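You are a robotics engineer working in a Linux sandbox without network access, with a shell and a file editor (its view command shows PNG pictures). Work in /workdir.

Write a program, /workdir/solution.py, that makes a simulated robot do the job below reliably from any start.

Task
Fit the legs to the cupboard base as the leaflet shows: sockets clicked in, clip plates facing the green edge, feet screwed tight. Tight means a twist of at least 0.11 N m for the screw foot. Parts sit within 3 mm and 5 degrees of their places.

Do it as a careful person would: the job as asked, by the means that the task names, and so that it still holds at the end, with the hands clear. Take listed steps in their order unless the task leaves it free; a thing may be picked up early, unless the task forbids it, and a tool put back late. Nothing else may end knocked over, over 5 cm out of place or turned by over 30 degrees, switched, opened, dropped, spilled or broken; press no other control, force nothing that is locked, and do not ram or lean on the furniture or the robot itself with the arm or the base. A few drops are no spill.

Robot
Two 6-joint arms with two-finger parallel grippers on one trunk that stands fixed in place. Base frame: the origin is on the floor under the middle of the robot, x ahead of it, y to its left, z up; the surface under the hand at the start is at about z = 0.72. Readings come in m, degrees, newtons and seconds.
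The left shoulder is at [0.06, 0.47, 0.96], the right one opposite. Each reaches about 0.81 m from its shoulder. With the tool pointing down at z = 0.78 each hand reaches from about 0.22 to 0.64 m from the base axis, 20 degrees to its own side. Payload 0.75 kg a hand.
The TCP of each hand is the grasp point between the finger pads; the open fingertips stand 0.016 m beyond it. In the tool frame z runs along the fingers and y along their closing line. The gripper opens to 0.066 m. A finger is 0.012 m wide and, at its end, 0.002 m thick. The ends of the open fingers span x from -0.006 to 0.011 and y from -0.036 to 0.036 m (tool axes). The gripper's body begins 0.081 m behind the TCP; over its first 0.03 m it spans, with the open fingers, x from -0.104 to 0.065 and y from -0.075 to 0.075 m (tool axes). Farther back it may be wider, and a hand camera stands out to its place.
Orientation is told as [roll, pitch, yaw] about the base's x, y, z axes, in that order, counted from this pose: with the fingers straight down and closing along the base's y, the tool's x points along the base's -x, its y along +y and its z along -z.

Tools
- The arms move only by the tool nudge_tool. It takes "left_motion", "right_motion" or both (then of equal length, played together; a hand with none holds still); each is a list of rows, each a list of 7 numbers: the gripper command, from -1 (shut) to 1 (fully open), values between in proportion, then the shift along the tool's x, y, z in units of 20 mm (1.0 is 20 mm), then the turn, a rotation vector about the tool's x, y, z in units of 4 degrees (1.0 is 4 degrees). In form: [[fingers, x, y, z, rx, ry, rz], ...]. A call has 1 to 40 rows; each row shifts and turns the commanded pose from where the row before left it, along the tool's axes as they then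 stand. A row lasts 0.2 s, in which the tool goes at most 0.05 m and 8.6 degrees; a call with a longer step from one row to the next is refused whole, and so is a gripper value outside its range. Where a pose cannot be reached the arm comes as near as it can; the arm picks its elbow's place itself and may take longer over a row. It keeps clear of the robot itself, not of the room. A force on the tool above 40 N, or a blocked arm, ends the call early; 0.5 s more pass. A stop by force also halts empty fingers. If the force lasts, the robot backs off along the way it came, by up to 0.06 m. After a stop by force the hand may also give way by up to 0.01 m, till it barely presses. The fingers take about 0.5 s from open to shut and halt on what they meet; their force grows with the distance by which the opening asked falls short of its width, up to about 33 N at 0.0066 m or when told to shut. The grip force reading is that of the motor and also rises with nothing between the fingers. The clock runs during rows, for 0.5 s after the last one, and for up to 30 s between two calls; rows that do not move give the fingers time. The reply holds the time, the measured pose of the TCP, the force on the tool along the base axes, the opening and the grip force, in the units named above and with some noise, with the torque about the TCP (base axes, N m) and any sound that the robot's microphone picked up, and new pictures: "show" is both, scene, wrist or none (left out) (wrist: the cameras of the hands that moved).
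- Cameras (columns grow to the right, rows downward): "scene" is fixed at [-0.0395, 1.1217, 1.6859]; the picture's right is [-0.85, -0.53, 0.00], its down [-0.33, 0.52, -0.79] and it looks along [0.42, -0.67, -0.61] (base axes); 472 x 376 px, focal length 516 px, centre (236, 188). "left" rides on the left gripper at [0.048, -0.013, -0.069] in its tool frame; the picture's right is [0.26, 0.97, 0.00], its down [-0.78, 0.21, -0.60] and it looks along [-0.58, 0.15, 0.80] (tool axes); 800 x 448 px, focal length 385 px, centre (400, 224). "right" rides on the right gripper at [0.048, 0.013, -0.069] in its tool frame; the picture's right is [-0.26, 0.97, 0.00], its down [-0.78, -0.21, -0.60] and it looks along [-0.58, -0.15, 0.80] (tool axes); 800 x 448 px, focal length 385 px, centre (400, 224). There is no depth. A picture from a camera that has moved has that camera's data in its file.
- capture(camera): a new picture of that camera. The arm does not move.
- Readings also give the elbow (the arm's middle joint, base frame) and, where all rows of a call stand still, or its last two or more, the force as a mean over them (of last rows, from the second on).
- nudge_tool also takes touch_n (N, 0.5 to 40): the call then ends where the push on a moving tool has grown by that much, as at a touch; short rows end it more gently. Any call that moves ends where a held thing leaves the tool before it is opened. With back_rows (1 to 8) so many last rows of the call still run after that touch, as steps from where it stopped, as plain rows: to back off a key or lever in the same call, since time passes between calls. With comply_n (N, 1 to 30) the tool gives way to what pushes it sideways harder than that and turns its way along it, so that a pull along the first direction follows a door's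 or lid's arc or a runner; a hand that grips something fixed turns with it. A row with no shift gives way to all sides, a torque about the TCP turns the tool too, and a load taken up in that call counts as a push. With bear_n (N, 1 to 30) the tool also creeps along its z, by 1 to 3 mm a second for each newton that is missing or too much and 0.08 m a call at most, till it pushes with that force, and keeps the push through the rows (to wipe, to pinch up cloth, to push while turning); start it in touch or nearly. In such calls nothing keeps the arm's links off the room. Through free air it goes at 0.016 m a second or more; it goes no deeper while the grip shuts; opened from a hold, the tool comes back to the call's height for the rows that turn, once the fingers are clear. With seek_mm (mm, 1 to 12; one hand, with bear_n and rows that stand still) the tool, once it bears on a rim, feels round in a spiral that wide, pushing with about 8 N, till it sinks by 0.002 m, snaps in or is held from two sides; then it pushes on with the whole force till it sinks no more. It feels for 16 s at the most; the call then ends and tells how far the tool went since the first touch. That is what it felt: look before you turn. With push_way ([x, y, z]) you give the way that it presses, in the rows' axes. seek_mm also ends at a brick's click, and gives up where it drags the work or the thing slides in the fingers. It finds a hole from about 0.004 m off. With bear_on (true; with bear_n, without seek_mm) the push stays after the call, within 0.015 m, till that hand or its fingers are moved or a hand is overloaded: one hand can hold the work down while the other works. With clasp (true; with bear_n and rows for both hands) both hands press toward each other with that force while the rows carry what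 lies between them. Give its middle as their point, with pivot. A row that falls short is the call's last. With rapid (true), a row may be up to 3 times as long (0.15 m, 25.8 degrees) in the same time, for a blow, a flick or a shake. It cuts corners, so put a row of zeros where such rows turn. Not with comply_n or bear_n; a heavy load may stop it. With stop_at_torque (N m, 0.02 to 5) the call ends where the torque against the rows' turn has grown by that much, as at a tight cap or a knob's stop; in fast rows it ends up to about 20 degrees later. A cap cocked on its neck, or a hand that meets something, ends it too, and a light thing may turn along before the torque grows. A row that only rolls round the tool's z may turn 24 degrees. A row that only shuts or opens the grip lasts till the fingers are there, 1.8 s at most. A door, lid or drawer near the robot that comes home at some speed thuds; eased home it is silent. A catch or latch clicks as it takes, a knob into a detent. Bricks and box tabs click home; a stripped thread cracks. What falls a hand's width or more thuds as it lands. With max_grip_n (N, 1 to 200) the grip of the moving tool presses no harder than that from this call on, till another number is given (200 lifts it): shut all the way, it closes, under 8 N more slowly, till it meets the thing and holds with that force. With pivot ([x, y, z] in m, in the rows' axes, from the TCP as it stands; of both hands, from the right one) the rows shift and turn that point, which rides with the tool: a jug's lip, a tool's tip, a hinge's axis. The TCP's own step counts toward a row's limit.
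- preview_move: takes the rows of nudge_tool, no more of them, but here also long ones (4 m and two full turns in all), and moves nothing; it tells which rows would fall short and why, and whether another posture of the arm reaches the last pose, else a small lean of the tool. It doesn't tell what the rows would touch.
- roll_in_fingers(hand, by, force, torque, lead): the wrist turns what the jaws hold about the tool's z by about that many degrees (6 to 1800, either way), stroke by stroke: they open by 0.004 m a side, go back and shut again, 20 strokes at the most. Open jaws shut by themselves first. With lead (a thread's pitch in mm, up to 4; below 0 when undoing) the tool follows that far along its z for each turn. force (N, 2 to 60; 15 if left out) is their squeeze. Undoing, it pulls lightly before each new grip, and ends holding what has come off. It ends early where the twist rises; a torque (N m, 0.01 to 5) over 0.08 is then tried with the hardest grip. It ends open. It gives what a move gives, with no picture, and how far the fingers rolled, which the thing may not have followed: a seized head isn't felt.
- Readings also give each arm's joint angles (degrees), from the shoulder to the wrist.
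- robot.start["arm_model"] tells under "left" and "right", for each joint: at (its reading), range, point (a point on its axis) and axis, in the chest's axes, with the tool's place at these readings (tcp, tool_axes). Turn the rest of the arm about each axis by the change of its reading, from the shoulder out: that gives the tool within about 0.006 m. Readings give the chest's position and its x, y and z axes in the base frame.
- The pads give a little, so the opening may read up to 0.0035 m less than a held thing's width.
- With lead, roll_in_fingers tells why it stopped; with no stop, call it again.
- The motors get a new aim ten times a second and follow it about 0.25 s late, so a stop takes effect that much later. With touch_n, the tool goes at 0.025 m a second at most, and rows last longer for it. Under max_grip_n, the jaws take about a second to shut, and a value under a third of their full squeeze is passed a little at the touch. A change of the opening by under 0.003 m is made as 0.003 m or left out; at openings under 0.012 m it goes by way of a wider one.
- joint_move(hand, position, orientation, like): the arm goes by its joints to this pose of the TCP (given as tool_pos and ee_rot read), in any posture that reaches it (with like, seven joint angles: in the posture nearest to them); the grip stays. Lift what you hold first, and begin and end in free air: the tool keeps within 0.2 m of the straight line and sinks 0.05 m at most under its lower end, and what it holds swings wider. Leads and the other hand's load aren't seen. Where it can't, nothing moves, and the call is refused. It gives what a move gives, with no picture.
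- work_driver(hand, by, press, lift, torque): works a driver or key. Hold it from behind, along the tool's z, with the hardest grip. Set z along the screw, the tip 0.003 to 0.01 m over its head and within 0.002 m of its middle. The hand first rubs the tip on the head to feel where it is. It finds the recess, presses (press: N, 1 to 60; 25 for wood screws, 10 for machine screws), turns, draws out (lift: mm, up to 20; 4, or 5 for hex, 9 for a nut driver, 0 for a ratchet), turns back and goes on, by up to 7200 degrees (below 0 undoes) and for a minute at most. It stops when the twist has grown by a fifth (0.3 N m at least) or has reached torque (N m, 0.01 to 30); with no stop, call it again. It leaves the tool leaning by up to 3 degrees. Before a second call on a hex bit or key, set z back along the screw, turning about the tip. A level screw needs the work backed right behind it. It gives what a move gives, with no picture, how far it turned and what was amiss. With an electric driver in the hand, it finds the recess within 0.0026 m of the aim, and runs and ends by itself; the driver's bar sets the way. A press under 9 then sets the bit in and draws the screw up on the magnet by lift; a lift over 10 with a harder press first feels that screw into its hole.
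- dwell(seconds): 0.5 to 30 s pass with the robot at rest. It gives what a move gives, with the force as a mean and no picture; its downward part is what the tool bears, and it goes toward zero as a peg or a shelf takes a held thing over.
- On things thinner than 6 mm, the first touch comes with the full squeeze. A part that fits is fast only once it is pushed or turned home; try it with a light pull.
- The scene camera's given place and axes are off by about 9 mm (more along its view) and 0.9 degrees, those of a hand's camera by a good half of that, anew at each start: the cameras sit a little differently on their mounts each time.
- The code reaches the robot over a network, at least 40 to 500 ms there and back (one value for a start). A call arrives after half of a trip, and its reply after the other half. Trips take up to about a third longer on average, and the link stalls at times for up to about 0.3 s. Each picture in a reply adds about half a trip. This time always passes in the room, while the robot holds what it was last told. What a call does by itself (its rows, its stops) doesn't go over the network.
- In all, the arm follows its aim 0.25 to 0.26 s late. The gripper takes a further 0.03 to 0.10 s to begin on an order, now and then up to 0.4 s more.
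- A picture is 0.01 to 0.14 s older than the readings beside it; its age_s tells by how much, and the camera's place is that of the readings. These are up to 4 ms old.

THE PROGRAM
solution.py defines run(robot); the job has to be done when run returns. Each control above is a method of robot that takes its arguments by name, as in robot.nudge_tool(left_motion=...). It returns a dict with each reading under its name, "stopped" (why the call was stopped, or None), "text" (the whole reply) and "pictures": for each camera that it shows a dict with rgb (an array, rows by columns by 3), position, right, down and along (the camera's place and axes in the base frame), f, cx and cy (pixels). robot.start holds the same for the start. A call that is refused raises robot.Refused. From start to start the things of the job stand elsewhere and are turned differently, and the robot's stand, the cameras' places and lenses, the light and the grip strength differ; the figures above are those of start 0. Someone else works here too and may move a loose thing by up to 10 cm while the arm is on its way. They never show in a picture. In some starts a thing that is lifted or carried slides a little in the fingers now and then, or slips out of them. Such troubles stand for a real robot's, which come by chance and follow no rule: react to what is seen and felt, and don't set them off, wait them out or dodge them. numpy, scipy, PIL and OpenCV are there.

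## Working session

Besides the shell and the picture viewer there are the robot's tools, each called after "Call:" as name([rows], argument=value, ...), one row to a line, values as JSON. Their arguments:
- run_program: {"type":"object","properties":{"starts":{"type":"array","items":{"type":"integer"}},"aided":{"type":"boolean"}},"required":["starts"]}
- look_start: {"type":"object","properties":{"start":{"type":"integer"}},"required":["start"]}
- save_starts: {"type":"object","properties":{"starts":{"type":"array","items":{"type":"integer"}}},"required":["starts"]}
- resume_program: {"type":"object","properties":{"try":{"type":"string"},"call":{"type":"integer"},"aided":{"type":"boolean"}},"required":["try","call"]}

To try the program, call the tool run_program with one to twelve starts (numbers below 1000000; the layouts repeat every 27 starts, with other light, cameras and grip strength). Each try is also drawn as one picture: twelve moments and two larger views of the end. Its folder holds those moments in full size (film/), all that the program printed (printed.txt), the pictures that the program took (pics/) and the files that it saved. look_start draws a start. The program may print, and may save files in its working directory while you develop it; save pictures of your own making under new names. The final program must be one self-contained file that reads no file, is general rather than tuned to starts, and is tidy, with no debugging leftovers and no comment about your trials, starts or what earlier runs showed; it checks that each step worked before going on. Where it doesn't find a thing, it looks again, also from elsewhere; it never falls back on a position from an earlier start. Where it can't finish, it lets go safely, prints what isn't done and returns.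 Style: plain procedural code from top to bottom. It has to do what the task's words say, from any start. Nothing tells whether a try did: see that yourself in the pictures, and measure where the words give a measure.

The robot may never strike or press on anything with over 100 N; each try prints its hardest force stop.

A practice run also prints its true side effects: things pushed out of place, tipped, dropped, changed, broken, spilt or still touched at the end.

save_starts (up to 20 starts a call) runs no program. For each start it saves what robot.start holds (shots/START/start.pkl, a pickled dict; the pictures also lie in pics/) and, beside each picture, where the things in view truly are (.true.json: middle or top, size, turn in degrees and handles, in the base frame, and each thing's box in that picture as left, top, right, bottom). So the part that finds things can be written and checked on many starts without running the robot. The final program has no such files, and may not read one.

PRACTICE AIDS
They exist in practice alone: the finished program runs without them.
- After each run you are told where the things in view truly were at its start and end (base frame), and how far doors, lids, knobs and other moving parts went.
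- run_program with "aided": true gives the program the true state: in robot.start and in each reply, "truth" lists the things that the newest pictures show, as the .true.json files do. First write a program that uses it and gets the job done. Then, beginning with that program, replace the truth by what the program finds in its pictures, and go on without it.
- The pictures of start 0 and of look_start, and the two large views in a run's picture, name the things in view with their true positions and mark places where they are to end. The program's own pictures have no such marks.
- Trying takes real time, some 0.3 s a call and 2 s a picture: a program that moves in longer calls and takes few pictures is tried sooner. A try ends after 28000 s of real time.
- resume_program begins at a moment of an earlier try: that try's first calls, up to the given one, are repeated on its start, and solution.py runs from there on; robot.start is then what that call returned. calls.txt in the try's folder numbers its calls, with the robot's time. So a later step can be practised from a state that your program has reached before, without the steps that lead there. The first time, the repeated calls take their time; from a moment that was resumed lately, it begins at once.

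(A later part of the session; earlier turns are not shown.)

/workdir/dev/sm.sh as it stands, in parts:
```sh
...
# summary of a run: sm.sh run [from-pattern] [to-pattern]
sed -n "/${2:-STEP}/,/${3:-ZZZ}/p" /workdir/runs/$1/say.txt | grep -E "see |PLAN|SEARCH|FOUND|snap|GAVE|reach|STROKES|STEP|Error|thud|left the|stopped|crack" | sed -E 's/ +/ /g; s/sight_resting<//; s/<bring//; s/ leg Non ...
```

```bash
cd /workdir; sed -n '/STEP foot 3/,/STEP clip 2/p' runs/019_start3/say.txt | grep -E "STROKE|see |stopped" | sed -E 's/ +/ /g; s/sight_resting<//' | cut -c1-170 | head -60; cat dev/ov.py dev/ov2.py dev/dv.py
```

```text
 see take_hold<bring foot leg None ok worth 0.98 104/106 moved [-0.1 -0.2 -1.4 -0. -0.6 0.9] lean 0.6 TRUE [ 25 -290 763] tilt 0 yaw -90.0 err [ 0.9 -0.7 -2.1]
 see sight_held<hover_over<put_on_leg foot leg None ok worth 0.86 139/162 moved [-0.2 -0.7 1.7 0.3 0.4 -0. ] lean 1.3 TRUE [-99 89 913] tilt 2 yaw -29.0 err [ 2.2 -0.6 -0
 see let_go<put_on_leg foot leg 3 ok worth 0.83 86/103 moved [ 1. -0.1 -0.7 -0. 0.6 -0.5] lean 0.3 TRUE [-96 89 854] tilt 0 yaw -29.0 err [ 1.9 -0.3 -0.7]
STROKES 3 left tilt 0 span 180
 see screw_in foot leg 3 ok worth 0.98 123/125 moved [-1.3 -0.7 0.8 0.3 -0.7 -0.2] lean 0.6 TRUE [-96 89 854] tilt 0 yaw -29.0 err [ 0.7 -1. 0.1]
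 STROKE 8 True clip z801 y-91 t0 foot z853 y151 t0 tube z803 y-3 t0 rel 154.0
 see screw_in foot leg 3 ok worth 0.91 148/163 moved [-0.5 0.4 -1.5 -0.2 -0.2 -0.6] lean 0.7 TRUE [-97 89 853] tilt 0 yaw 151.0 err [ 1.2 -0.7 -0.3]
 STROKE 8 True clip z801 y-91 t0 foot z851 y-30 t0 tube z803 y-12 t0 rel 342.0
 see screw_in foot leg 3 ok worth 0.94 153/163 moved [-0.1 0.2 -1.4 -0.1 0.1 0.4] lean 0.6 TRUE [-97 89 851] tilt 0 yaw -30.0 err [ 1.1 -0.5 0.3]
 STROKE 8 True clip z801 y-91 t0 foot z850 y149 t0 tube z803 y-21 t0 rel 170.0
 see screw_in foot leg 3 ok worth 0.94 149/158 moved [-0.1 -0.1 -1.6 0.1 0.1 0.3] lean 0.5 TRUE [-97 89 850] tilt 0 yaw 149.0 err [ 1.1 -0.6 -0.3]
 STROKE 21 True clip z801 y-91 t0 foot z848 y-32 t0 tube z803 y-26 t0 rel 354.0
 see screw_in foot leg 3 ok worth 0.93 149/160 moved [ 0.1 0.1 -1.4 -0. 0.1 -0.1] lean 0.4 TRUE [-97 89 848] tilt 0 yaw -32.0 err [ 1.1 -0.5 0.3]
 STROKE 21 True clip z801 y-91 t0 foot z847 y148 t0 tube z803 y-31 t0 rel 179.0
 see screw_in foot leg 3 ok worth 0.91 146/160 moved [-0.2 0.1 -1.5 -0. -0. -0.5] lean 0.4 TRUE [-97 89 847] tilt 0 yaw 148.0 err [ 1. -0.4 -0.2]
 STROKE 21 True clip z801 y-92 t0 foot z846 y-33 t0 tube z803 y-37 t0 rel 4.0
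 see screw_in foot leg 3 ok worth 0.96 150/157 moved [ 0.1 -0. -1.5 0. 0.1 -0.2] lean 0.3 TRUE [-97 89 846] tilt 0 yaw -33.0 err [ 1. -0.5 -0.7]
 STROKE 21 True clip z801 y-93 t0 foot z845 y146 t0 tube z803 y-180 t0 rel 326.0
 see screw_in foot leg 3 ok worth 0.96 155/161 moved [-0. 0.1 -0.2 -0. 0. -0.1] lean 0.3 TRUE [-97 89 845] tilt 0 yaw 146.0 err [ 1. -0.4 0.2]
#803 stroke<screw_in l t1840 n37 [-95.8 88.5 864.5] q [-47 54 39 -1 89 5] F [-7 6 -1] w48.1 stopped in row 22 (left hand): the force on the tool passed its limit at 40 N 
 STROKE 21 False clip z801 y-94 t0 foot z845 y53 t0 tube z803 y88 t0 rel 325.0
 see look_again<find_again foot leg 3 ok worth 0.97 102/105 moved [ 0.3 -0.3 -0.1 0.2 0.2 0.1] lean 0.3 TRUE [-97 89 845] tilt 0 yaw 53.0 err [ 1.3 -0.7 0.1]
STROKES 3 left tilt 0 span 180
 see screw_in foot leg 3 ok worth 0.97 107/110 moved [-0.3 0.3 -0.6 -0.2 -0.2 -1.1] lean 0.2 TRUE [-97 89 845] tilt 0 yaw 53.0 err [ 1. -0.4 -0.5]
 STROKE 21 True clip z801 y-95 t0 foot z845 y-127 t0 tube z803 y-91 t0 rel 324.0
 see screw_in foot leg 3 ok worth 0.95 147/154 moved [0.1 0. 0.3 0. 0.1 0.3] lean 0.1 TRUE [-97 89 845] tilt 0 yaw -127.0 err [ 1.1 -0.4 -0.2]
#822 stroke<screw_in l t1888 n38 [-94.9 86.8 863.1] q [-47 55 39 -1 89 -2] F [-4 6 0] w47.8 stopped in row 21 (left hand): the force on the tool passed its limit at 40 N 
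 STROKE 21 False clip z801 y-97 t0 foot z845 y147 t0 tube z803 y-178 t0 rel 325.0
 see look_again<find_again foot leg 3 ok worth 0.98 98/100 moved [ 0.9 -1.1 0.4 0.7 0.6 -1.2] lean 0.9 TRUE [-96 88 845] tilt 0 yaw 147.0 err [ 1. -0.5 0.2]
STROKES 3 left tilt 0 span 180
 see screw_in foot leg 3 ok worth 0.97 111/115 moved [-0.5 0.3 -0.5 -0.3 -0.3 -0.1] lean 0.5 TRUE [-96 88 845] tilt 0 yaw 147.0 err [ 0.5 -0.2 -0.2]
 STROKE 21 True clip z801 y-98 t0 foot z845 y-33 t0 tube z803 y2 t0 rel 325.0
 see screw_in foot leg 3 ok worth 0.93 132/142 moved [-0.8 0.4 0.3 -0.3 -0.5 -0.3] lean 0.4 TRUE [-97 89 845] tilt 0 yaw -33.0 err [ 0.8 -0.8 0.1]
 STROKE 21 True clip z801 y-99 t0 foot z845 y147 t0 tube z803 y-178 t0 rel 325.0
 see screw_in foot leg 3 ok worth 0.93 150/161 moved [ 0.3 0.2 0.7 -0.1 0.2 0.7] lean 0.1 TRUE [-97 89 845] tilt 0 yaw 147.0 err [ 1. -0.6 0.8]
#849 stroke<screw_in l t1963 n38 [-95. 87.9 866.2] q [-47 54 39 -1 89 9] F [ 2 -3 5] w48.1 stopped in row 24 (left hand): the force on the tool passed its limit at 40 N (
 STROKE 21 False clip z801 y-100 t0 foot z845 y50 t0 tube z803 y85 t0 rel 325.0
 see look_again<find_again foot leg 3 ok worth 0.98 100/102 moved [ 0.7 -0.8 -0.5 0.4 0.4 -0.7] lean 0.6 TRUE [-97 89 845] tilt 0 yaw 50.0 err [ 1.7 -1.4 0.3]
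STROKES 3 left tilt 0 span 180
 see screw_in foot leg 3 ok worth 0.99 108/109 moved [-0.1 0.3 -0.4 -0.2 -0.1 -0.6] lean 0.3 TRUE [-97 89 845] tilt 0 yaw 50.0 err [ 1.6 -1. -0.1]
 STROKE 21 True clip z801 y-101 t0 foot z845 y-130 t0 tube z803 y-94 t0 rel 324.0
 see screw_in foot leg 3 ok worth 0.98 142/145 moved [-0.7 0.4 0.1 -0.3 -0.4 0.6] lean 0.2 TRUE [-97 89 845] tilt 0 yaw -130.0 err [ 0.9 -0.6 0. ]
 STROKE 21 True clip z801 y-102 t0 foot z845 y50 t0 tube z803 y86 t0 rel 324.0
 see screw_in foot leg 3 ok worth 0.96 143/149 moved [ 0.1 -0.2 0.2 0.1 0.1 -0.1] lean 0.2 TRUE [-97 89 845] tilt 0 yaw 50.0 err [ 1. -0.9 0.2]
 see look_again<find_again foot leg 3 FAILED worth 0.38 49/106 moved [ 0.6 -0.4 -0.6 0.3 0.3 0.5] lean 0.5 TRUE [-97 89 845] tilt 0 yaw 50.0 err [ 1.5 -1.3 -0.4]
STROKES 3 left tilt 0 span 180
 see screw_in foot leg 3 ok worth 1.00 98/98 moved [ 0.2 0.3 -0.3 -0.2 0.1 -0.3] lean 0.1 TRUE [-97 89 845] tilt 0 yaw 50.0 err [ 0.8 -0.9 0.1]
 STROKE 21 True clip z801 y-104 t0 foot z845 y-129 t0 tube z803 y-93 t0 rel 324.0
 see screw_in foot leg 3 ok worth 0.96 142/148 moved [ 0. -0.2 -0. 0.1 -0.1 0.5] lean 0.2 TRUE [-97 89 845] tilt 0 yaw -129.0 err [ 0.8 -1.1 0.1]
 STROKE 21 True clip z801 y-105 t0 foot z845 y51 t0 tube z803 y87 t0 rel 324.0
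 see screw_in foot leg 3 ok worth 0.96 135/141 moved [ 0. 0.1 -0.1 -0.1 -0. -0.1] lean 0.1 TRUE [-97 89 845] tilt 0 yaw 51.0 err [ 0.8 -1.1 0. ]
 see look_again<find_again foot leg 3 ok worth 0.95 98/103 moved [ 0.1 -0.2 0.1 0.2 0.1 0.6] lean 0.3 TRUE [-97 89 845] tilt 0 yaw 51.0 err [ 0.9 -1.3 0.1]
 see look_again<find_again clip leg 2 ok worth 0.54 67/123 moved [ 0.1 -0.5 -1.6 1.2 0.2 -4.1] lean 0.6 TRUE [-103 -87 801] tilt 0 yaw -95.0 err [ 1.3 0.1 -0.9] dyaw 1
import sys
from dv import *
ims=[]
for a in sys.argv[1:]:
    if not a.isdigit(): LOG,FITS=load_log(a); continue
    ims.append(overlay([f for f in FITS if f['call']==int(a)][0]))
sheet(ims,flip=False)
import sys
from dv import *
ims=[]
for a in sys.argv[1:]:
    if not a.isdigit(): LOG,FITS=load_log(a); continue
    f=[f for f in FITS if f['call']==int(a)][0]; v=hiding(view_of(f),f['parts']); k=f['kind']
    r=fit_part([v],k,f['before'],f['spread'],(16,10,5,3,2),f['frame']); T=r['pose']
    im=np.ascontiguousarray((255*(v['rgb']/255)**.6).astype('uint8'))
    p,o,s=(clip_outline if k=='clip' else partial(round_outline,k))(v,T); at=pixels(v,moved(inverse(v['camera'])@T,p)); keep=inside(v,at)&(sample(v['hidden'],at)==0)
    off,st=find_edges(v['blue' if k=='clip' else 'tone'],at[keep],o[keep],s[keep],2); good=(st>4)&(abs(off)<1)
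    HW=int(__import__("os").environ.get("HW",130)); c=np.clip(pixels(v,moved(inverse(v['camera'])@T,MIDDLES[k])).astype(int),(HW,HW),(800-HW,448-HW))
    im=cv2.resize(im[c[1]-HW:c[1]+HW,c[0]-HW:c[0]+HW],None,fx=2,fy=2,interpolation=cv2.INTER_CUBIC); at=(at-(c-HW))*2+.5
    draw(v,at[keep][good],(0,255,0),im); draw(v,at[keep][~good],(255,0,0),im)
    im=np.ascontiguousarray(im[::-1,::-1]); cv2.putText(im,f"#{a} {r['worth']:.2f}",(5,15),0,.5,(255,0,255)); ims.append(im)
sheet(ims,3,flip=False)
import sys, glob, pickle, json, time
_src = ''.join(open(f).read() for f in sorted(glob.glob('/workdir/src/[a-w]_*.py')))
exec(compile(_src, 'src', 'exec'))
from scipy.optimize import least_squares
np.set_printoptions(suppress=True, linewidth=220, precision=3)
def read_tool(l, h): return shift(*SHOULDERS[h]) @ forward(read_joints(l, h))
def draw(view, at, col, im=None):
    im = np.clip(view['rgb'],0,255).astype('uint8').copy() if im is None else im
    for u in at:
        if abs(u).max() < 3000: cv2.circle(im, tuple(np.round(u*8).astype(int)), 5, col, -1, cv2.LINE_AA, 3)
    return im
def sheet(ims, cols=2, f='/workdir/pics/m1.png', flip=True, scale=1):
    ims = [i[::-1, ::-1] if flip else i for i in ims]
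    H = max(i.shape[0] for i in ims); W = max(i.shape[1] for i in ims)
    out = np.zeros((H*((len(ims)+cols-1)//cols), W*cols, 3), 'uint8')
    for k, i in enumerate(ims): out[k//cols*H:k//cols*H+i.shape[0], k%cols*W:k%cols*W+i.shape[1]] = i
    if scale != 1: out = cv2.resize(out, None, fx=scale, fy=scale, interpolation=cv2.INTER_AREA if scale < 1 else cv2.INTER_CUBIC)
    cv2.imwrite(f, out[..., ::-1])
def offline_cal(L, h, yb, tags=('panel',)):
    """calibrate one arm from logged pictures, the panel's place being known"""
    mount = np.mean([to_step(inverse(read_tool(l, h)) @ picture_pose(l['pictures'][h])) for l in L if h in l['pictures'] and h+'_ee_rot' in l], axis=0); mount = from_step(mount)
    m0 = np.zeros(18); m0[6:9] = SHOULDERS[h] - [0.54, yb, 0]
    sig = np.r_[np.full(6, .06), .003, .003, .002, np.full(3, .005), np.full(3, .01), np.full(3, .001)]
    m = m0.copy(); obs = []
    for rep in range(2):
      obs = []
      for l in L:
        if l.get('tag') not in tags or h not in l['pictures'] or h+'_ee_rot' not in l: continue
        q = read_joints(l, h); best = None
        for a, b in ([(0, 0)] if (obs or rep) else [(a, b) for a in (-4, 0, 4) for b in (-4, 0, 4)]):
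            C = true_camera(m, mount, q) @ from_step([0, 0, 0, a*DEG, b*DEG, 0]); v = new_view(l['pictures'][h], C)
            v['hidden'] = cv2.dilate((v['rgb'].max(2) < 0).astype('uint8'), np.ones((5, 5)))
            f = fit([v], C, inverse(C), panel_outline, spread_of(.01, .05), (24, 16, 10, 6, 3, 2, 2) if not rep else (6, 3, 2, 2))
            if best is None or f['on_edge'] > best['on_edge']: best = f; best['C'] = inverse(f['pose']) @ C
        if best['on_edge'] < 120: continue
        W = np.linalg.cholesky(np.linalg.inv(np.linalg.inv(best['known']+np.eye(6)) + spread_of(.0003, .0007))).T
        obs.append((q, best['C'], W))
        def res(x): return np.concatenate([W @ to_step(inverse(C) @ true_camera(x, mount, q)) for q, C, W in obs] + [(x-m0)/sig])
        if not rep: m = least_squares(res, m, x_scale=sig).x
      s = least_squares(res, m, x_scale=sig, loss='soft_l1'); m = s.x
    print(h, len(obs), 'chi', np.sqrt(np.mean(s.fun[:-18]**2)).round(2), np.degrees(m[:6]).round(1), ((m[6:12]-m0[6:12])*1e3).round(1), np.degrees(m[12:]).round(2))
    return m, mount
def layers(v):
    rgb=v['rgb'].astype(np.float32)
    for n,l in {"rgb": rgb, "grey": rgb.mean(axis=2), "blue": rgb[..., 2], "tone": 2 * rgb.max(axis=2) - rgb.min(axis=2)}.items(): v[n]=np.minimum(l+.5,255).astype('uint8')
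def load_survey(s, run='012'):
    S=pickle.load(open(f'/workdir/runs/{run}_start{s}/survey.pkl','rb'))
    for v in S['views']:
        v['rgb']=v['raw']; layers(v)
    K={'leg tube':'tube','leg socket':'socket','screw foot':'foot','plinth clip':'clip'}
    S['things']=[(K[t['name']],np.array(t['centre'])-[.54,S['yb'],0],t['yaw'],t['tilt']) for t in S['truth'] if t['name'] in K]
    return S
def recal(s):
    import os
    f=f'/workdir/dev/cache/{s}.pkl'; S=load_survey(s)
    if os.path.exists(f): S.update(pickle.load(open(f,'rb')))
    else:
        for h in HANDS:
            arm=S[h]; views=[v for v in S['views'] if v['hand']==h]
            if len(views)<10: continue
            arm['model']=arm['guess'].copy(); arm['sightings']=[]; arm.pop('fingers'); calibrate(arm,views[:8])
            for v in views[8:]: sight({'parts':[]},arm,v)
            print(h[0],np.array([x['misfit'] for x in arm['sightings']]).round().astype(int),end=' ')
        os.makedirs('/workdir/dev/cache',exist_ok=True); pickle.dump({h:S[h] for h in HANDS},open(f,'wb'))
    for v in S['views']: renew(S[v['hand']],v)
    return S
HALF={'socket':.021,'tube':.0425,'foot':.023}
ALL=(0,1,3,4,5,8,12,18,22,23,24,26)
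def load_log(run):
    LOG,FITS=pickle.load(open(f'/workdir/runs/{run}/log.pkl','rb'))
    return LOG,FITS
def view_of(f):
    v=dict(f['view']); v['rgb']=cv2.imdecode(v.pop('jpg'),1).astype(np.float32); v['hidden']=cv2.imdecode(v.pop('hid'),0)
    layers(v); return v
def overlay(f,gamma=.7,T=None,panel=True):
    v=view_of(f); im=np.ascontiguousarray((255*(v['rgb']/255)**gamma).astype('uint8'))
    ol=clip_outline if f['kind']=='clip' else partial(round_outline,f['kind'])
    for P,col in ((f['before'],(0,120,255)),(f['after'] if T is None else T,(255,0,0))):
        draw(v,pixels(v,moved(inverse(v['camera'])@P,ol(v,P)[0])),col,im)
    if panel: draw(v,pixels(v,moved(inverse(v['camera']),panel_outline(v,np.eye(4))[0])),(0,200,0),im)
    im=np.ascontiguousarray(im[::-1,::-1]); cv2.putText(im,f"#{f['call']} {f['tag'][:30]} {f['worth']:.2f}",(5,15),0,.5,(255,0,255)); return im
```

```bash
cd /workdir; sed -n '/STEP foot 3/,$p' runs/019_start3/say.txt | sed -n '/clip leg 2/,$p' | sed -E 's/ +/ /g; s/sight_resting<//' | cut -c1-210; sed -n '/STEP foot 3/,$p' runs/019_start2/say.txt | sed -n '/clip leg 2/,$p' | sed -E 's/ +/ /g; s/sight_resting<//' | cut -c1-210
```

```text
 see look_again<find_again clip leg 2 ok worth 0.54 67/123 moved [ 0.1 -0.5 -1.6 1.2 0.2 -4.1] lean 0.6 TRUE [-103 -87 801] tilt 0 yaw -95.0 err [ 1.3 0.1 -0.9] dyaw 1
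STEP clip 2
 state 910
#911 travel<take_hold<put_right r t2152 n10 [-106.4 -86.4 859.9] q [46 32 81 -8 60 69] F [1 1 3] w65.9 ['stops so far: 3, the hardest at 40 N']
 see take_hold<put_right clip leg 2 ok worth 0.83 172/206 moved [-0.6 -0.8 0.5 1. 0.1 -0.2] lean 1.5 TRUE [-103 -87 801] tilt 0 yaw -95.0 err [ 0.7 -0.7 -0.4] dyaw 1
#912 take_hold<put_right r t2154 n4 [-103.1 -87.2 833.9] q [45 34 82 -8 56 69] F [1 2 2] w65.9 ['stops so far: 3, the hardest at 40 N']
#913 take_hold<put_right r t2156 n6 [-97.4 -89.7 798.7] q [45 38 83 -8 52 69] F [0 0 2] w65.9 ['stops so far: 3, the hardest at 40 N']
#914 settle<take_hold<put_right r t2157 n1 [-93.3 -85. 804.5] q [45 38 82 -8 53 70] F [ 0 -1 -4] w65.9 ['stops so far: 3, the hardest at 40 N']
#915 settle<take_hold<put_right r t2158 n1 [-96.2 -87.5 801.6] q [45 38 83 -8 52 69] F [ 6 7 -2] w65.9 ['stops so far: 3, the hardest at 40 N']
#916 set_fingers<take_hold<put_right r t2159 n1 [-96.3 -88.5 801.5] q [45 38 83 -8 52 69] F [2 3 0] w38.9 ['stops so far: 3, the hardest at 40 N']
#917 carry_to<put_right r t2160 n1 [-96.4 -87.9 801.6] q [45 38 83 -9 52 65] F [-5 -5 3] w38.9 low [-96. -87.9 787.7] ['stops so far: 3, the hardest at 40 N']
#918 ease<draw_back<let_go r t2161 n1 [-96.3 -87.4 801.7] q [45 38 82 -9 52 65] F [1 0 0] w38.9 low [-95.9 -87.4 787.8] ['stops so far: 3, the hardest at 40 N']
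#919 set_fingers<draw_back<let_go r t2162 n1 [-96.1 -87.7 801. ] q [45 38 83 -9 52 66] F [4 5 0] w64.0 ['stops so far: 3, the hardest at 40 N']
#920 draw_back<let_go<put_right r t2164 n7 [-106.1 -85.4 859.8] q [46 32 81 -8 60 65] F [ 0 -1 -4] w64.0 ['stops so far: 3, the hardest at 40 N']
 see let_go<put_right clip leg 2 ok worth 0.87 182/209 moved [-0.3 0. 0.4 0.3 0.1 -2. ] lean 0.6 TRUE [-103 -87 801] tilt 0 yaw -92.0 err [ 0.2 -0.4 0.4] dyaw -0
#921 restate t2166 moved [ 0. -0. -0.1 0.1 0.1 -0.1] 
DONE clip 2
#922 travel<park<travel r t2170 n19 [-284.1 -433.1 980. ] q [ 0 -29 132 0 78 0] F [5 1 2] w64.0 ['stops so far: 3, the hardest at 40 N']
#923 travel<look<look_again l t2174 n15 [-143.6 191.6 908.3] q [-40 20 91 -8 63 41] F [-4 4 0] w65.9 ['stops so far: 3, the hardest at 40 N']
#924 travel<look<look_again l t2177 n11 [-211.6 97.5 907.9] q [-58 26 82 6 67 -44] F [-4 7 -1] w65.9 ['stops so far: 3, the hardest at 40 N']
 see look_again<find_again clip leg 3 ok worth 0.54 79/147 moved [ 1.6 2.4 -2.5 -0.6 1.4 -16.8] lean 2.1 TRUE [-103 91 801] tilt 0 yaw -105.0 err [ 1.4 0.1 -2.2] dyaw -1
STEP clip 3
 state 924
#925 travel<take_hold<put_right l t2180 n8 [-100.3 93.8 857.8] q [-48 43 61 3 69 -33] F [ 0 -1 2] w65.9 ['stops so far: 3, the hardest at 40 N']
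 see take_hold<put_right clip leg 3 ok worth 0.78 137/175 moved [-1. -1.4 2.2 1.3 -2. 0.8] lean 0.3 TRUE [-103 91 801] tilt 0 yaw -105.0 err [ 0.4 -1.3 0. ] dyaw 0
#926 take_hold<put_right l t2182 n4 [-102.1 89.3 834.6] q [-49 45 63 6 66 -36] F [ 1 -1 2] w65.9 ['stops so far: 3, the hardest at 40 N']
#927 take_hold<put_right l t2184 n6 [-94.1 87.9 801. ] q [-49 49 62 6 63 -36] F [-7 8 1] w65.9 ['stops so far: 3, the hardest at 40 N']
#928 settle<take_hold<put_right l t2184 n1 [-96.1 86.9 802.2] q [-49 49 61 6 64 -36] F [ 0 0 -4] w65.9 ['stops so far: 3, the hardest at 40 N']
#929 set_fingers<take_hold<put_right l t2186 n1 [-96.2 86.2 803.7] q [-49 49 61 6 64 -36] F [1 0 0] w40.0 ['stops so far: 3, the hardest at 40 N']
#930 carry_to<put_right l t2188 n3 [-95.2 87.7 803.5] q [-49 50 59 8 66 -52] F [-6 9 3] w40.0 low [-95.6 87.7 787.8] ['stops so far: 3, the hardest at 40 N']
#931 ease<draw_back<let_go l t2189 n2 [-95.1 87.4 803.4] q [-49 50 59 8 66 -53] F [ 5 -5 2] w40.0 low [-95.4 87.3 787.7] ['stops so far: 3, the hardest at 40 N']
#932 set_fingers<draw_back<let_go l t2190 n1 [-95. 87.3 803.5] q [-49 50 59 8 66 -53] F [ 0 2 -1] w64.0 ['stops so far: 3, the hardest at 40 N']
#933 draw_back<let_go<put_right l t2193 n9 [-105.5 85. 864.6] q [-50 44 58 7 72 -52] F [ 1 -2 -4] w64.0 ['stops so far: 3, the hardest at 40 N']
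 see let_go<put_right clip leg 3 ok worth 0.94 173/185 moved [ 0.2 -0. 0.4 0.3 0. -0.9] lean 0.5 TRUE [-102 88 801] tilt 0 yaw -91.0 err [ 0.1 -0.7 0.4] dyaw 0
#934 restate t2194 moved [ 0. -0.4 0. -0.1 0. 0.1] 
DONE clip 3
#935 travel<park l t2199 n22 [-278.8 511.4 981.2] q [ 0 -28 131 0 77 0] F [ 4 -1 2] w64.0 ['stops so far: 3, the hardest at 40 N']
 see look_again<find_again clip leg 2 ok worth 0.58 72/124 moved [ 0.2 1.3 -1.2 -1. 0.2 -3.8] lean 0.4 TRUE [-103 -88 801] tilt 0 yaw -92.0 err [ 0.4 -0.1 -0.3] dyaw -1
STEP clip 2
 state 750
#751 travel<take_hold<put_right r t1752 n11 [-85.3 -89.7 862.5] q [43 56 36 5 95 47] F [12 12 0] w65.8 
 see take_hold<put_right clip leg 2 ok worth 0.91 92/101 moved [-0. 0.1 2.1 -0.3 0. 1.1] lean 0.7 TRUE [-103 -88 801] tilt 0 yaw -92.0 err [0.4 0. 1.8] dyaw 0
#752 take_hold<put_right r t1754 n4 [-90.3 -88.1 837.1] q [43 57 40 5 91 46] F [1 2 2] w65.8 
#753 take_hold<put_right r t1756 n6 [-97.1 -87.9 802.9] q [44 57 46 5 85 45] F [2 2 2] w65.8 
#754 set_fingers<take_hold<put_right r t1758 n1 [-98.2 -88.3 800.7] q [44 57 46 5 84 45] F [4 3 6] w39.8 
#755 carry_to<put_right r t1759 n1 [-98.5 -88.4 800.9] q [44 57 47 6 83 43] F [11 11 -4] w39.8 low [-96.5 -88.3 790. ] 
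#756 ease<draw_back<let_go r t1760 n1 [-98.4 -88.4 801.6] q [44 57 47 6 84 43] F [-2 -3 -1] w39.8 low [-96.4 -88.3 790.7] 
#757 set_fingers<draw_back<let_go r t1761 n1 [-98.5 -88.5 801.9] q [44 57 47 6 84 43] F [-2 -2 -1] w63.9 
#758 draw_back<let_go<put_right r t1763 n9 [-88.3 -90.7 858.8] q [43 56 38 5 94 44] F [-10 -9 -2] w63.9 
 see let_go<put_right clip leg 2 ok worth 0.84 90/107 moved [-0.4 -0.4 1.5 0.5 -0.4 0. ] lean 0.6 TRUE [-104 -88 801] tilt 0 yaw -90.0 err [ 0.7 -0.8 1.5] dyaw -0
#759 restate t1765 moved [-0. 0.1 -0.2 -0. 0.1 0. ] 
DONE clip 2
#760 travel<park<travel r t1770 n21 [-283.2 -478. 977.8] q [ 0 -28 131 0 78 0] F [4 1 2] w63.9 
#761 travel<look<look_again l t1773 n14 [-148.3 190.2 910.2] q [-37 14 100 -5 59 41] F [-5 4 0] w66.0 
#762 travel<look<look_again l t1777 n11 [-210.1 93.3 909. ] q [-57 19 93 10 62 -45] F [-2 5 1] w66.0 
 see look_again<find_again clip leg 3 ok worth 0.57 84/147 moved [-0.4 0.1 -0.2 0.9 -0.7 -7.5] lean 1.7 TRUE [-103 89 801] tilt 0 yaw -97.0 err [ 0.8 -0.1 -0.1] dyaw 0
STEP clip 3
 state 762
#763 travel<take_hold<put_right l t1780 n10 [-88.1 89.2 857.7] q [-42 53 44 -2 92 -34] F [1 0 2] w66.0 
 see take_hold<put_right clip leg 3 ok worth 0.68 50/73 moved [ 0. 0.7 4.9 -0.7 0.1 -0.1] lean 1.5 TRUE [-103 89 801] tilt 0 yaw -97.0 err [0.8 0.6 4.8] dyaw -0
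#764 take_hold<put_right l t1781 n3 [-91.5 90.4 840.2] q [-42 52 49 -3 88 -34] F [10 -9 -1] w66.0 
#765 take_hold<put_right l t1783 n6 [-98.8 90.7 803. ] q [-43 53 54 -3 81 -33] F [ 2 -2 3] w66.0 
#766 settle<take_hold<put_right l t1784 n1 [-96. 90.2 803.8] q [-42 53 53 -3 82 -33] F [-3 2 1] w66.0 
#767 settle<take_hold<put_right l t1785 n1 [-93.5 87.4 809.4] q [-42 53 52 -3 82 -33] F [-2 1 -3] w66.0 
#768 set_fingers<take_hold<put_right l t1787 n1 [-93.3 86.5 810.9] q [-42 53 52 -3 82 -33] F [-1 1 1] w39.8 
#769 carry_to<put_right l t1788 n2 [-92.1 88.2 810.7] q [-42 54 52 -5 83 -39] F [-7 5 0] w39.8 low [-94.9 88.2 792.9] 
#770 press_home<put_right l t1789 n1 [-92.6 88.8 809.6] q [-42 53 52 -5 82 -39] F [ 9 -7 13] w39.8 low [-95.4 88.7 791.7] 
#771 press_home<put_right l t1790 n1 [-92.5 88.8 809.5] q [-42 53 52 -5 82 -39] F [ 6 -6 17] w39.8 low [-95.3 88.7 791.7] 
#772 press_home<put_right l t1791 n1 [-92.5 88.9 809.6] q [-42 53 52 -5 82 -39] F [ 3 -3 18] w39.8 low [-95.2 88.8 791.8] 
#773 press_home<put_right l t1792 n1 [-92.5 88.8 809.5] q [-42 53 52 -5 82 -39] F [ 4 -3 24] w39.8 low [-95.2 88.8 791.6] 
#774 press_home<put_right l t1793 n1 [-92.5 88.8 809.6] q [-42 53 53 -4 82 -39] F [ 2 -1 24] w39.8 low [-95.2 88.8 791.7] 
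#775 ease<draw_back<let_go l t1795 n4 [-92.8 88.5 809.5] q [-42 53 53 -4 82 -39] F [ 6 -5 2] w39.8 low [-95.5 88.5 791.6] 
#776 set_fingers<draw_back<let_go l t1796 n1 [-92.8 88.6 809.5] q [-42 53 53 -4 82 -39] F [ 3 -4 0] w63.7 
#777 draw_back<let_go<put_right l t1798 n7 [-83. 89.9 871.3] q [-41 51 44 -4 92 -40] F [ 0 1 -3] w63.7 
 see let_go<put_right clip leg 3 FAILED worth 0.07 4/6 moved [-0.6 0.2 0.1 -0.3 -0.7 0.8] lean 1.1 TRUE [-103 89 801] tilt 0 yaw -90.0 err [ 0.4 -0.3 0.1] dyaw 1
#778 travel<look<look_again l t1803 n16 [-152.6 192.7 899.4] q [-37 15 102 -5 58 41] F [ 3 -2 1] w63.7 
#779 travel<look<look_again l t1806 n10 [-210.4 92.3 909.1] q [-57 19 93 10 62 -45] F [-3 5 -1] w63.7 
 see look_again<find_again clip leg 3 ok worth 0.51 73/144 moved [-0.4 -0.1 -0.2 0.2 -0.6 -0.8] lean 1.0 TRUE [-103 89 801] tilt 0 yaw -90.0 err [ 0.6 -0.7 -0.2] dyaw -1
#780 restate t1807 moved [ 0. -0. -0. -0.1 -0. 0.1] 
DONE clip 3
#781 travel<park l t1811 n17 [-283.8 455.2 980.3] q [ 0 -28 131 0 78 0] F [ 4 -1 1] w63.7 
```

```bash
cd /workdir; sed -n '/STEP socket 1/,/STEP socket 2/p' runs/019_start4/say.txt | sed -E 's/ +/ /g; s/sight_resting<//; s/ q \[[-0-9 ]+\]//; s/<bring//' | cut -c1-170 | head -90
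```

```text
STEP socket 1
 state 68
PLAN socket [96. 88.] cpu 1.5 left cost 12.8 tilt 50 from [ 25.4 289.5 760.3] relay None
#69 travel<park<travel r t172 n18 [-283.7 -380.7 975.1] F [4 1 1] w60.1 
#70 travel<take_hold l t176 n19 [ 37.8 335.8 815.7] F [-12 1 2] w59.8 
 see take_hold socket leg None ok worth 0.78 76/98 moved [-0.7 -0.4 0.7 0.3 -0.4 -1.9] lean 0.3 TRUE [ 25 290 761] tilt 0 yaw -90.0 err [-0.2 -0.9 0. ]
#71 take_hold l t178 n4 [ 34.2 316.2 800.6] F [-12 2 3] w59.8 
#72 take_hold l t179 n6 [ 22.8 292.3 775.8] F [-4 1 3] w59.8 
#73 settle<take_hold l t180 n1 [ 24.1 292.3 778.7] F [ 3 -1 -2] w59.8 
#74 settle<take_hold l t181 n1 [ 26. 292.4 778.5] F [ 2 0 -4] w59.8 
#75 set_fingers<take_hold l t183 n1 [ 26.6 292.7 778.8] F [11 -2 0] w38.1 
#76 carry_to<lift l t184 n3 [ 25.5 293.3 786.6] F [12 -2 -5] w38.1 low [ 24.2 289.8 747.8] 
#77 carry_to<lift l t185 n3 [ 24. 293.1 792.9] F [ 8 -1 -5] w38.1 low [ 22.3 289.5 754.1] 
#78 carry_to<lift l t186 n3 [ 24.9 292.8 806.7] F [11 -3 -4] w38.1 low [ 23.3 289.2 767.9] 
#79 travel<hover_over<put_on_leg l t192 n23 [ 90.5 90.8 819.5] F [ 1 -2 2] w38.1 low [ 93.4 88.7 780.7] 
 see sight_held<hover_over<put_on_leg socket leg None ok worth 0.68 176/254 moved [-0.1 0.3 0.6 0.1 -0.1 0.2] lean 0.8 TRUE [ 93 89 802] tilt 1 yaw -22.0 err [ 0.4 -0.3 0
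#80 travel<hover_over<set_down l t195 n12 [-35.6 4.4 816.4] F [0 0 1] w38.1 low [-32.6 3.4 777.6] 
 see sight_held<hover_over<set_down socket leg None ok worth 0.65 157/232 moved [-0.1 0.1 -0.2 -0.1 -0.1 0.3] lean 0.9 TRUE [-33 3 798] tilt 1 yaw -12.0 err [0.3 0.1 0.3]
#81 carry_to<set_down<set_aside l t197 n3 [-33.1 2.9 795. ] F [-6 9 3] w38.1 low [-30.2 1.8 756.2] 
#82 settle<set_down<set_aside l t198 n1 [-33.9 3.5 795.1] F [ 7 -12 -6] w38.1 low [-30.7 2.1 756.3] 
#83 settle<set_down<set_aside l t198 n1 [-33.4 2.4 794.9] F [-6 10 3] w38.1 low [-30.4 0.9 756.1] 
#84 carry_to<set_down<set_aside l t199 n1 [-32.8 1.2 794.7] F [-4 8 5] w38.1 low [-29.6 -0.4 755.9] 
#85 ease<draw_back<let_go l t200 n2 [-33.1 0.3 794.9] F [ 2 -2 -1] w38.1 low [-29.9 -1.3 756.1] 
#86 set_fingers<draw_back<let_go l t201 n1 [-33.1 0.3 795. ] F [ 1 -2 -1] w60.1 
#87 draw_back<let_go<set_down l t203 n7 [-72.5 23.2 835. ] F [ 6 -10 -4] w60.1 
 see let_go<set_down socket leg None ok worth 0.81 122/151 moved [ 0.3 -0. -0. -0. 0.4 0.4] lean 0.3 TRUE [-30 -1 777] tilt 0 yaw -12.0 err [ 0.3 -0.4 -0. ]
PLAN socket [96. 88.] cpu 1.3 left cost 11.3 tilt 53 from [-29.7 -1.4 777. ] relay None
#88 travel<take_hold l t208 n12 [-43. 50.5 833.6] F [ 1 -1 2] w60.1 
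 see take_hold socket leg None ok worth 0.74 128/172 moved [-0.4 -0.5 -0.2 0.1 -0.1 -1.2] lean 0.3 TRUE [-30 -1 777] tilt 0 yaw -12.0 err [-0.1 -0.9 -0.2]
#89 take_hold l t209 n4 [-37.7 30. 819.7] F [-8 8 2] w60.1 
#90 take_hold l t212 n8 [-28.7 3. 798.1] F [-10 8 2] w60.1 
#91 settle<take_hold l t212 n1 [-28.7 2.3 798.2] F [-6 6 2] w60.1 
#92 settle<take_hold l t213 n1 [-32.4 2.5 794.1] F [ 2 -2 2] w60.1 
#93 set_fingers<take_hold l t214 n1 [-33.1 2.5 793.9] F [ 2 -1 0] w38.7 
#94 carry_to<lift l t216 n3 [-30.8 3.9 804. ] F [-1 0 -4] w38.7 low [-29.6 -0.9 766. ] 
#95 carry_to<lift l t216 n2 [-31.7 3.2 815.6] F [ 7 -6 -5] w38.7 low [-30.4 -1.6 777.5] 
#96 travel<hover_over<put_on_leg l t220 n12 [ 89.4 91.7 819.8] F [-5 7 2] w38.7 low [ 93.5 89.1 781.7] 
 see sight_held<hover_over<put_on_leg socket leg None ok worth 0.69 181/261 moved [ 0. 0.6 0.8 -0.1 0.1 0.1] lean 0.7 TRUE [ 94 90 803] tilt 0 yaw 31.0 err [-0.2 -0.3 0.4
#97 carry_to<put_on_leg l t222 n4 [ 90.6 90.5 796.8] F [-7 8 3] w38.7 low [ 94.7 88.2 759.4] 
#98 settle<put_on_leg l t222 n1 [ 90.7 89.5 796.7] F [-8 8 3] w38.7 low [ 94.8 87.2 759.3] 
#99 settle<put_on_leg l t223 n1 [ 91.8 90.2 796.9] F [ 9 -9 -3] w38.7 low [ 96. 87.8 759.5] 
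#100 carry_to<put_on_leg l t225 n4 [ 93.6 89.6 790.4] F [-12 12 9] w38.7 low [ 98.2 87.2 753. ] 
#101 press_home<put_on_leg l t226 n4 [ 91.3 91.5 788.1] F [ 9 -8 12] w38.7 low [ 95.4 89. 750.7] 
#102 press_home<put_on_leg l t227 n1 [ 90.2 92.3 787.1] F [ 1 1 17] w38.7 low [ 94.1 90. 749.7] 
#103 press_home<put_on_leg l t228 n1 [ 90. 92.2 787. ] F [-4 6 13] w38.7 low [ 93.3 90.1 749.5] 
#104 press_home<put_on_leg l t229 n2 [ 90.5 92.1 787.3] F [-6 7 9] w38.7 low [ 93.3 90.3 749.7] 
#105 press_home<put_on_leg l t230 n1 [ 90.8 91.9 787.3] F [-4 6 8] w38.7 low [ 93.1 90.2 749.8] 
#106 press_home<put_on_leg l t230 n1 [ 90.9 91.9 787.3] F [-8 11 4] w38.7 low [ 93.1 90.2 749.7] 
#107 press_home<put_on_leg l t231 n1 [ 90.9 91.8 787.4] F [-8 9 4] w38.7 low [ 93. 90.2 749.8] 
#108 press_home<put_on_leg l t232 n1 [ 91.1 91.5 787.4] F [-10 11 3] w38.7 low [ 92.9 90.1 749.8] 
#109 press_home<put_on_leg l t233 n1 [ 91.2 91.6 787.4] F [-4 5 3] w38.7 low [ 92.9 90.1 749.7] 
#110 press_home<put_on_leg l t234 n1 [ 91.3 91.6 787.4] F [-10 11 2] w38.7 low [ 92.9 90. 749.7] 
#111 press_home<put_on_leg l t235 n1 [ 91.1 91.9 787.5] F [-3 5 2] w38.7 low [ 92.6 90.4 749.8] 
#112 press_home<put_on_leg l t235 n1 [ 91.1 91.9 787.4] F [0 0 2] w38.7 low [ 92.6 90.3 749.8] 
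#113 press_home<put_on_leg l t236 n1 [ 91.2 92. 787.4] F [ 5 -3 4] w38.7 low [ 92.6 90.4 749.8] 
#114 ease<draw_back<let_go l t237 n2 [ 90.5 92.5 787.6] F [-8 7 -5] w38.7 low [ 91.6 91. 750. ] 
#115 set_fingers<draw_back<let_go l t238 n1 [ 90.3 91.5 788.4] F [-5 6 0] w59.8 
#116 draw_back<let_go<put_on_leg l t241 n9 [ 51.1 113.6 830.4] F [ 8 -8 -3] w59.8 
 see let_go<put_on_leg socket leg 1 ok worth 0.48 112/191 moved [-1.4 -0.6 6. -2.3 -4.9 7.9] lean 1.6 TRUE [ 95 89 771] tilt 2 yaw 33.0 err [-3. 1. 2.]
#117 travel<take_hold<put_right l t242 n4 [ 45.8 117.9 827.3] F [ 2 -2 2] w59.8 
 see take_hold<put_right socket leg 1 FAILED worth 0.38 104/195 moved [-0. -0.4 -0.2 -0. 0.1 2.1] lean 1.7 TRUE [ 95 89 771] tilt 2 yaw 33.0 err [-3. 0.6 1.8]
#118 travel<look<look_again l t246 n14 [ 21.4 199.1 919.8] F [ 0 -1 -4] w59.8 
#119 travel<look<look_again l t249 n12 [-44.7 88.2 918.9] F [-9 12 -3] w59.8 
 see look_again<find_again socket leg 1 ok worth 0.62 111/178 moved [ 1.8 -0.5 -0.5 2. 3.3 -3.9] lean 3.4 TRUE [ 95 89 771] tilt 2 yaw 33.0 err [-1.2 0.5 1.4]
#120 travel<take_hold<put_right l t252 n10 [ 48.4 114.1 827.8] F [ 0 -1 2] w59.8 
 see take_hold<put_right socket leg 1 ok worth 0.48 101/187 moved [-1.3 -0.4 0. -1.8 -3.4 7.2] lean 1.6 TRUE [ 95 89 771] tilt 2 yaw 33.0 err [-2.5 0.1 1.5]
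#121 take_hold<put_right l t254 n4 [ 60.6 102.7 809.6] F [-6 5 4] w59.8 
#122 take_hold<put_right l t256 n8 [ 86.9 91.7 788.1] F [-7 9 4] w59.8 
#123 settle<take_hold<put_right l t257 n1 [ 88. 89.8 789.7] F [-3 3 3] w59.8 
#124 set_fingers<take_hold<put_right l t258 n1 [ 88.5 89.6 790. ] F [-5 6 4] w38.7 
#125 press_home<put_right l t259 n1 [ 90.9 87.9 790.2] F [-11 9 6] w38.7 low [ 93.4 86.3 751.6] 
#126 press_home<put_right l t260 n1 [ 91.3 88.3 790.2] F [-6 5 7] w38.7 low [ 93.4 86.5 751.6] 
#127 press_home<put_right l t261 n1 [ 91.6 88.5 790.2] F [ 7 -11 7] w38.7 low [ 93.4 86.5 751.6] 
#128 press_home<put_right l t262 n1 [ 91.5 88.9 790.1] F [ 8 -12 6] w38.7 low [ 93.3 86.6 751.5] 
#129 press_home<put_right l t263 n1 [ 90.2 90.1 790. ] F [ 8 -11 8] w38.7 low [ 91.7 87.7 751.4] 
#130 press_home<put_right l t264 n1 [ 90. 90.4 789.9] F [-2 1 9] w38.7 low [ 91.2 88.1 751.3] 
#131 press_home<put_right l t264 n1 [ 90. 90.6 790. ] F [-1 -1 7] w38.7 low [ 91.1 88.1 751.3] 
#132 press_home<put_right l t265 n1 [ 89.6 90.9 789.9] F [-2 2 8] w38.7 low [ 90.5 88.4 751.3] 
#133 press_home<put_right l t266 n1 [ 88.8 91.1 790. ] F [-3 1 5] w38.7 low [ 89.2 88.8 751.4] 
#134 press_home<put_right l t267 n1 [ 88.9 90.8 790. ] F [-11 11 5] w38.7 low [ 89.2 88.7 751.4] 
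#135 press_home<put_right l t268 n1 [ 89.1 91.1 790.2] F [-8 10 2] w38.7 low [ 88.9 88.9 751.5] 
#136 press_home<put_right l t269 n1 [ 89.1 90.9 790.3] F [-6 6 -2] w38.7 low [ 88.8 88.8 751.6] 
#137 press_home<put_right l t269 n1 [ 89.2 90.9 790.2] F [-6 9 1] w38.7 low [ 88.9 88.7 751.5] 
#138 ease<draw_back<let_go l t270 n1 [ 88.6 91.3 790.5] F [-7 8 -3] w38.7 low [ 87.9 89.2 751.8] 
#139 set_fingers<draw_back<let_go l t271 n1 [ 89.1 91.1 792.5] F [-2 4 0] w59.8 
#140 draw_back<let_go<put_right l t274 n7 [ 46.6 107.4 832.8] F [ 8 -8 -4] w59.8 
 see let_go<put_right socket leg 1 FAILED worth 0.44 103/186 moved [-0.9 0.1 6.9 -1.3 -5.8 1. ] lean 2.7 TRUE [ 95 90 771] tilt 4 yaw 36.0 err [-5.8 -0.2 2.8]
#141 travel<look<look_again l t278 n18 [ 23.2 193. 910.9] F [-6 3 -2] w59.8 
#142 travel<look<look_again l t281 n12 [-46.2 87.5 921.4] F [ 9 -13 2] w59.8 
 see look_again<find_again socket leg 1 FAILED worth 0.31 81/180 moved [ 1.4 0.4 6.5 0.8 2.6 -5.7] lean 8.8 TRUE [ 95 90 771] tilt 4 yaw 36.0 err [-3.4 0.2 2.4]
```

```bash
cd /workdir; grep -E "^#(79|100|102|105|113|124|127) " runs/019_start4/say.txt | sed -E 's/ +/ /g' | cut -c1-150;  sed -n '/^#142 /,/STEP socket 3/p' runs/019_start4/say.txt | sed -E 's/ +/ /g; s/sight_resting<//; s/<bring//' | grep -E "see |press_home|PLAN|STEP|FOUND|SEARCH|snap|stopped" | cut -c1-160 | head -70
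```

```text
#79 travel<hover_over<put_on_leg l t192 n23 [ 90.5 90.8 819.5] q [-39 64 42 -4 25 3] F [ 1 -2 2] w38.1 low [ 93.4 88.7 780.7] 
#100 carry_to<put_on_leg<bring l t225 n4 [ 93.6 89.6 790.4] q [-41 68 42 27 21 -34] F [-12 12 9] w38.7 low [ 98.2 87.2 753. ] 
#102 press_home<put_on_leg<bring l t227 n1 [ 90.2 92.3 787.1] q [-41 67 44 26 21 -34] F [ 1 1 17] w38.7 low [ 94.1 90. 749.7] 
#105 press_home<put_on_leg<bring l t230 n1 [ 90.8 91.9 787.3] q [-41 69 39 21 26 -30] F [-4 6 8] w38.7 low [ 93.1 90.2 749.8] 
#113 press_home<put_on_leg<bring l t236 n1 [ 91.2 92. 787.4] q [-41 70 36 18 29 -28] F [ 5 -3 4] w38.7 low [ 92.6 90.4 749.8] 
#124 set_fingers<take_hold<put_right l t258 n1 [ 88.5 89.6 790. ] q [-44 67 45 51 23 -65] F [-5 6 4] w38.7 
#127 press_home<put_right l t261 n1 [ 91.6 88.5 790.2] q [-43 69 40 40 27 -55] F [ 7 -11 7] w38.7 low [ 93.4 86.5 751.6] 
 see look_again<find_again socket leg 1 FAILED worth 0.31 81/180 moved [ 1.4 0.4 6.5 0.8 2.6 -5.7] lean 8.8 TRUE [ 95 90 771] tilt 4 yaw 36.0 err [-3.4 0.2 2.4]
SEARCH find_again<let_go<put_right [ 90.1 89.7 766.9]
FOUND True c[-235 -112 729]1 f[ 110 -205 762]1 f[ 110 -290 763]1 f[ 25 -290 763]1 c[-156 -294 747]1 f[ 25 -205 762]0 s[111 204 761]0 s[ 26 204 761]0 t[-63 387 7
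 see take_hold<put_right socket leg 1 ok worth 0.82 192/234 moved [ 0.3 0. 0.1 0.1 -0.6 0.6] lean 3.2 TRUE [ 95 90 771] tilt 4 yaw 36.0 err [ 1. -1. 0.1]
 see look_again<find_again socket leg 1 ok worth 0.98 178/181 moved [-0.1 -0. -0.1 -0.1 0.2 -0.1] lean 3.2 TRUE [ 95 90 771] tilt 4 yaw 36.0 err [ 0.9 -1. -0. ]
 see take_hold<put_right socket leg 1 ok worth 0.84 196/232 moved [-0.4 -1. 0.4 0.2 -0.4 -0.3] lean 3.1 TRUE [ 95 90 771] tilt 4 yaw 36.0 err [ 0.5 -2. 0.3]
 see look_again<find_again socket leg 1 ok worth 0.95 170/179 moved [ 0.3 0.8 -0.4 -0.5 0.6 0.7] lean 3.4 TRUE [ 95 90 771] tilt 4 yaw 36.0 err [ 0.8 -1.2 -0. ]
 see take_hold<put_right socket leg 1 ok worth 0.78 176/222 moved [-0.2 0.4 0.3 -0.2 -0.5 0.9] lean 3.7 TRUE [ 95 90 771] tilt 4 yaw 36.0 err [ 0.6 -0.8 0.2]
#179 press_home<put_right r t369 n5 [ 92.5 85.7 789. ] q [38 67 45 6 16 -5] F [10 9 14] w38.7 low [ 95.7 88.3 749.8] 
#180 press_home<put_right r t370 n2 [ 92.5 85.1 787.9] q [38 67 45 7 16 -5] F [ 6 4 18] w38.7 low [ 95.4 87.7 748.8] 
#181 press_home<put_right r t371 n1 [ 91.3 84. 786.3] q [38 67 46 7 16 -5] F [10 9 19] w38.7 low [ 93.9 86.5 747.1] 
#182 press_home<put_right r t372 n1 [ 91. 83.8 786.3] q [38 67 45 6 17 -5] F [ 3 2 14] w38.7 low [ 93.4 85.8 747. ] 
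#183 press_home<put_right r t373 n1 [ 91.1 84. 786.2] q [38 67 43 5 20 -5] F [-2 -1 13] w38.7 low [ 92.9 85.5 746.9] 
#184 press_home<put_right r t374 n2 [ 92.2 84.6 786. ] q [38 68 42 5 21 -4] F [-14 -9 15] w38.7 low [ 93.6 86. 746.7] ['heard: snap']
 see let_go<put_right socket leg 1 ok worth 0.66 142/211 moved [ 0.2 -0.2 2.1 2.1 -2.3 1.7] lean 0.5 TRUE [ 95 88 768] tilt 1 yaw 36.0 err [-0.3 -1.7 1. ]
STEP socket 2
PLAN socket [-96. -88.] cpu 1.7 left cost 4.6 tilt 20 from [ 25.8 204.2 760.7] relay [-215. 0.]
 see take_hold socket leg None ok worth 0.98 216/220 moved [ 0.5 -0.4 -0.1 0.1 -0.3 0.6] lean 0.1 TRUE [ 25 205 761] tilt 0 yaw -90.0 err [ 1.3 -1.2 -0.3]
 see look_again<find_again socket leg None ok worth 0.95 123/129 moved [-0.2 0.6 0.1 0.1 0.3 0.4] lean 0.3 TRUE [ 25 205 761] tilt 0 yaw -90.0 err [ 1.1 -0.6 -0
PLAN socket [-96. -88.] cpu 1.7 left cost 4.8 tilt 35 from [110.5 204.3 761.1] relay [-90. 0.]
 see take_hold socket leg None ok worth 0.93 174/187 moved [ 0.9 -0.7 -0.4 0.1 0. 0.5] lean 0.2 TRUE [110 205 761] tilt 0 yaw -90.0 err [ 1.5 -1.4 -0.4]
 see look_again<find_again socket leg None ok worth 0.97 110/113 moved [-0.7 0.8 0.3 0.1 0.1 0.8] lean 0.3 TRUE [110 205 761] tilt 0 yaw -90.0 err [ 0.8 -0.6 -0
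PLAN socket [-96. -88.] cpu 1.8 left cost 6.2 tilt 15 from [ 26.1 204.4 760.8] relay [-215. 0.]
 see take_hold socket leg None ok worth 0.97 224/230 moved [ 0.1 0.1 0.1 -0.1 -0.1 0.7] lean 0.1 TRUE [ 25 205 761] tilt 0 yaw -90.0 err [ 1.2 -0.5 -0.1]
 see sight_held<hover_over<set_down socket leg None ok worth 0.92 266/290 moved [ 0.2 -0.6 2.4 -0.1 -0.4 0.1] lean 0.4 TRUE [-216 0 770] tilt 0 yaw -102.0 err [
 see let_go<set_down socket leg None ok worth 0.97 231/239 moved [-0.1 0.1 -0.4 0.7 0. -0.2] lean 0.0 TRUE [-216 -2 741] tilt 0 yaw -102.0 err [ 0.8 0.2 -0.4]
PLAN socket [-96. -88.] cpu 0.3 right cost -1.0 tilt 0 from [-215.2 -1.8 740.6] relay None
 see take_hold socket leg None ok worth 0.98 250/256 moved [ 0.1 0.3 -0.1 0.5 -0.3 -1.9] lean 0.6 TRUE [-216 -2 741] tilt 0 yaw -102.0 err [ 0.8 0.5 -0.5]
 see look_again<find_again socket leg None ok worth 0.87 143/165 moved [-0. -0.2 0.5 -0.2 0.3 -0.1] lean 0.2 TRUE [-216 -2 741] tilt 0 yaw -102.0 err [0.8 0.4 0
PLAN socket [-96. -88.] cpu 0.3 right cost 1.0 tilt 5 from [-215.2 -1.6 741. ] relay None
 see take_hold socket leg None ok worth 0.99 255/257 moved [-0.1 0.1 -0.3 -0. -0. 0.7] lean 0.2 TRUE [-216 -2 741] tilt 0 yaw -102.0 err [ 0.7 0.5 -0.3]
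 see sight_held<hover_over<put_on_leg socket leg None ok worth 0.98 284/289 moved [ 1. 1.5 1.6 0.2 -0.3 -0. ] lean 0.2 TRUE [-98 -89 804] tilt 0 yaw -116.0 err 
#255 press_home<put_on_leg r t499 n1 [-95.2 -87.3 784.5] q [37 43 77 1 68 -3] F [ 2 2 16] w38.7 low [-95.5 -87.5 750. ] 
#256 press_home<put_on_leg r t500 n1 [-95.8 -87.8 781.8] q [37 43 77 1 68 -3] F [ 4 3 20] w38.7 low [-96.3 -88.1 747.3] 
#257 press_home<put_on_leg r t500 n1 [-95.2 -87.2 780.2] q [37 43 77 0 67 -3] F [ 3 2 22] w38.7 low [-95.5 -87.4 745.7] ['heard: snap']
 see let_go<put_on_leg socket leg 2 ok worth 1.00 216/217 moved [-0.2 -0.8 -0.6 0.1 -0. -0.2] lean 0.4 TRUE [-96 -88 767] tilt 0 yaw -118.0 err [ 0.3 -0.1 -0.6]
STEP socket 3
```

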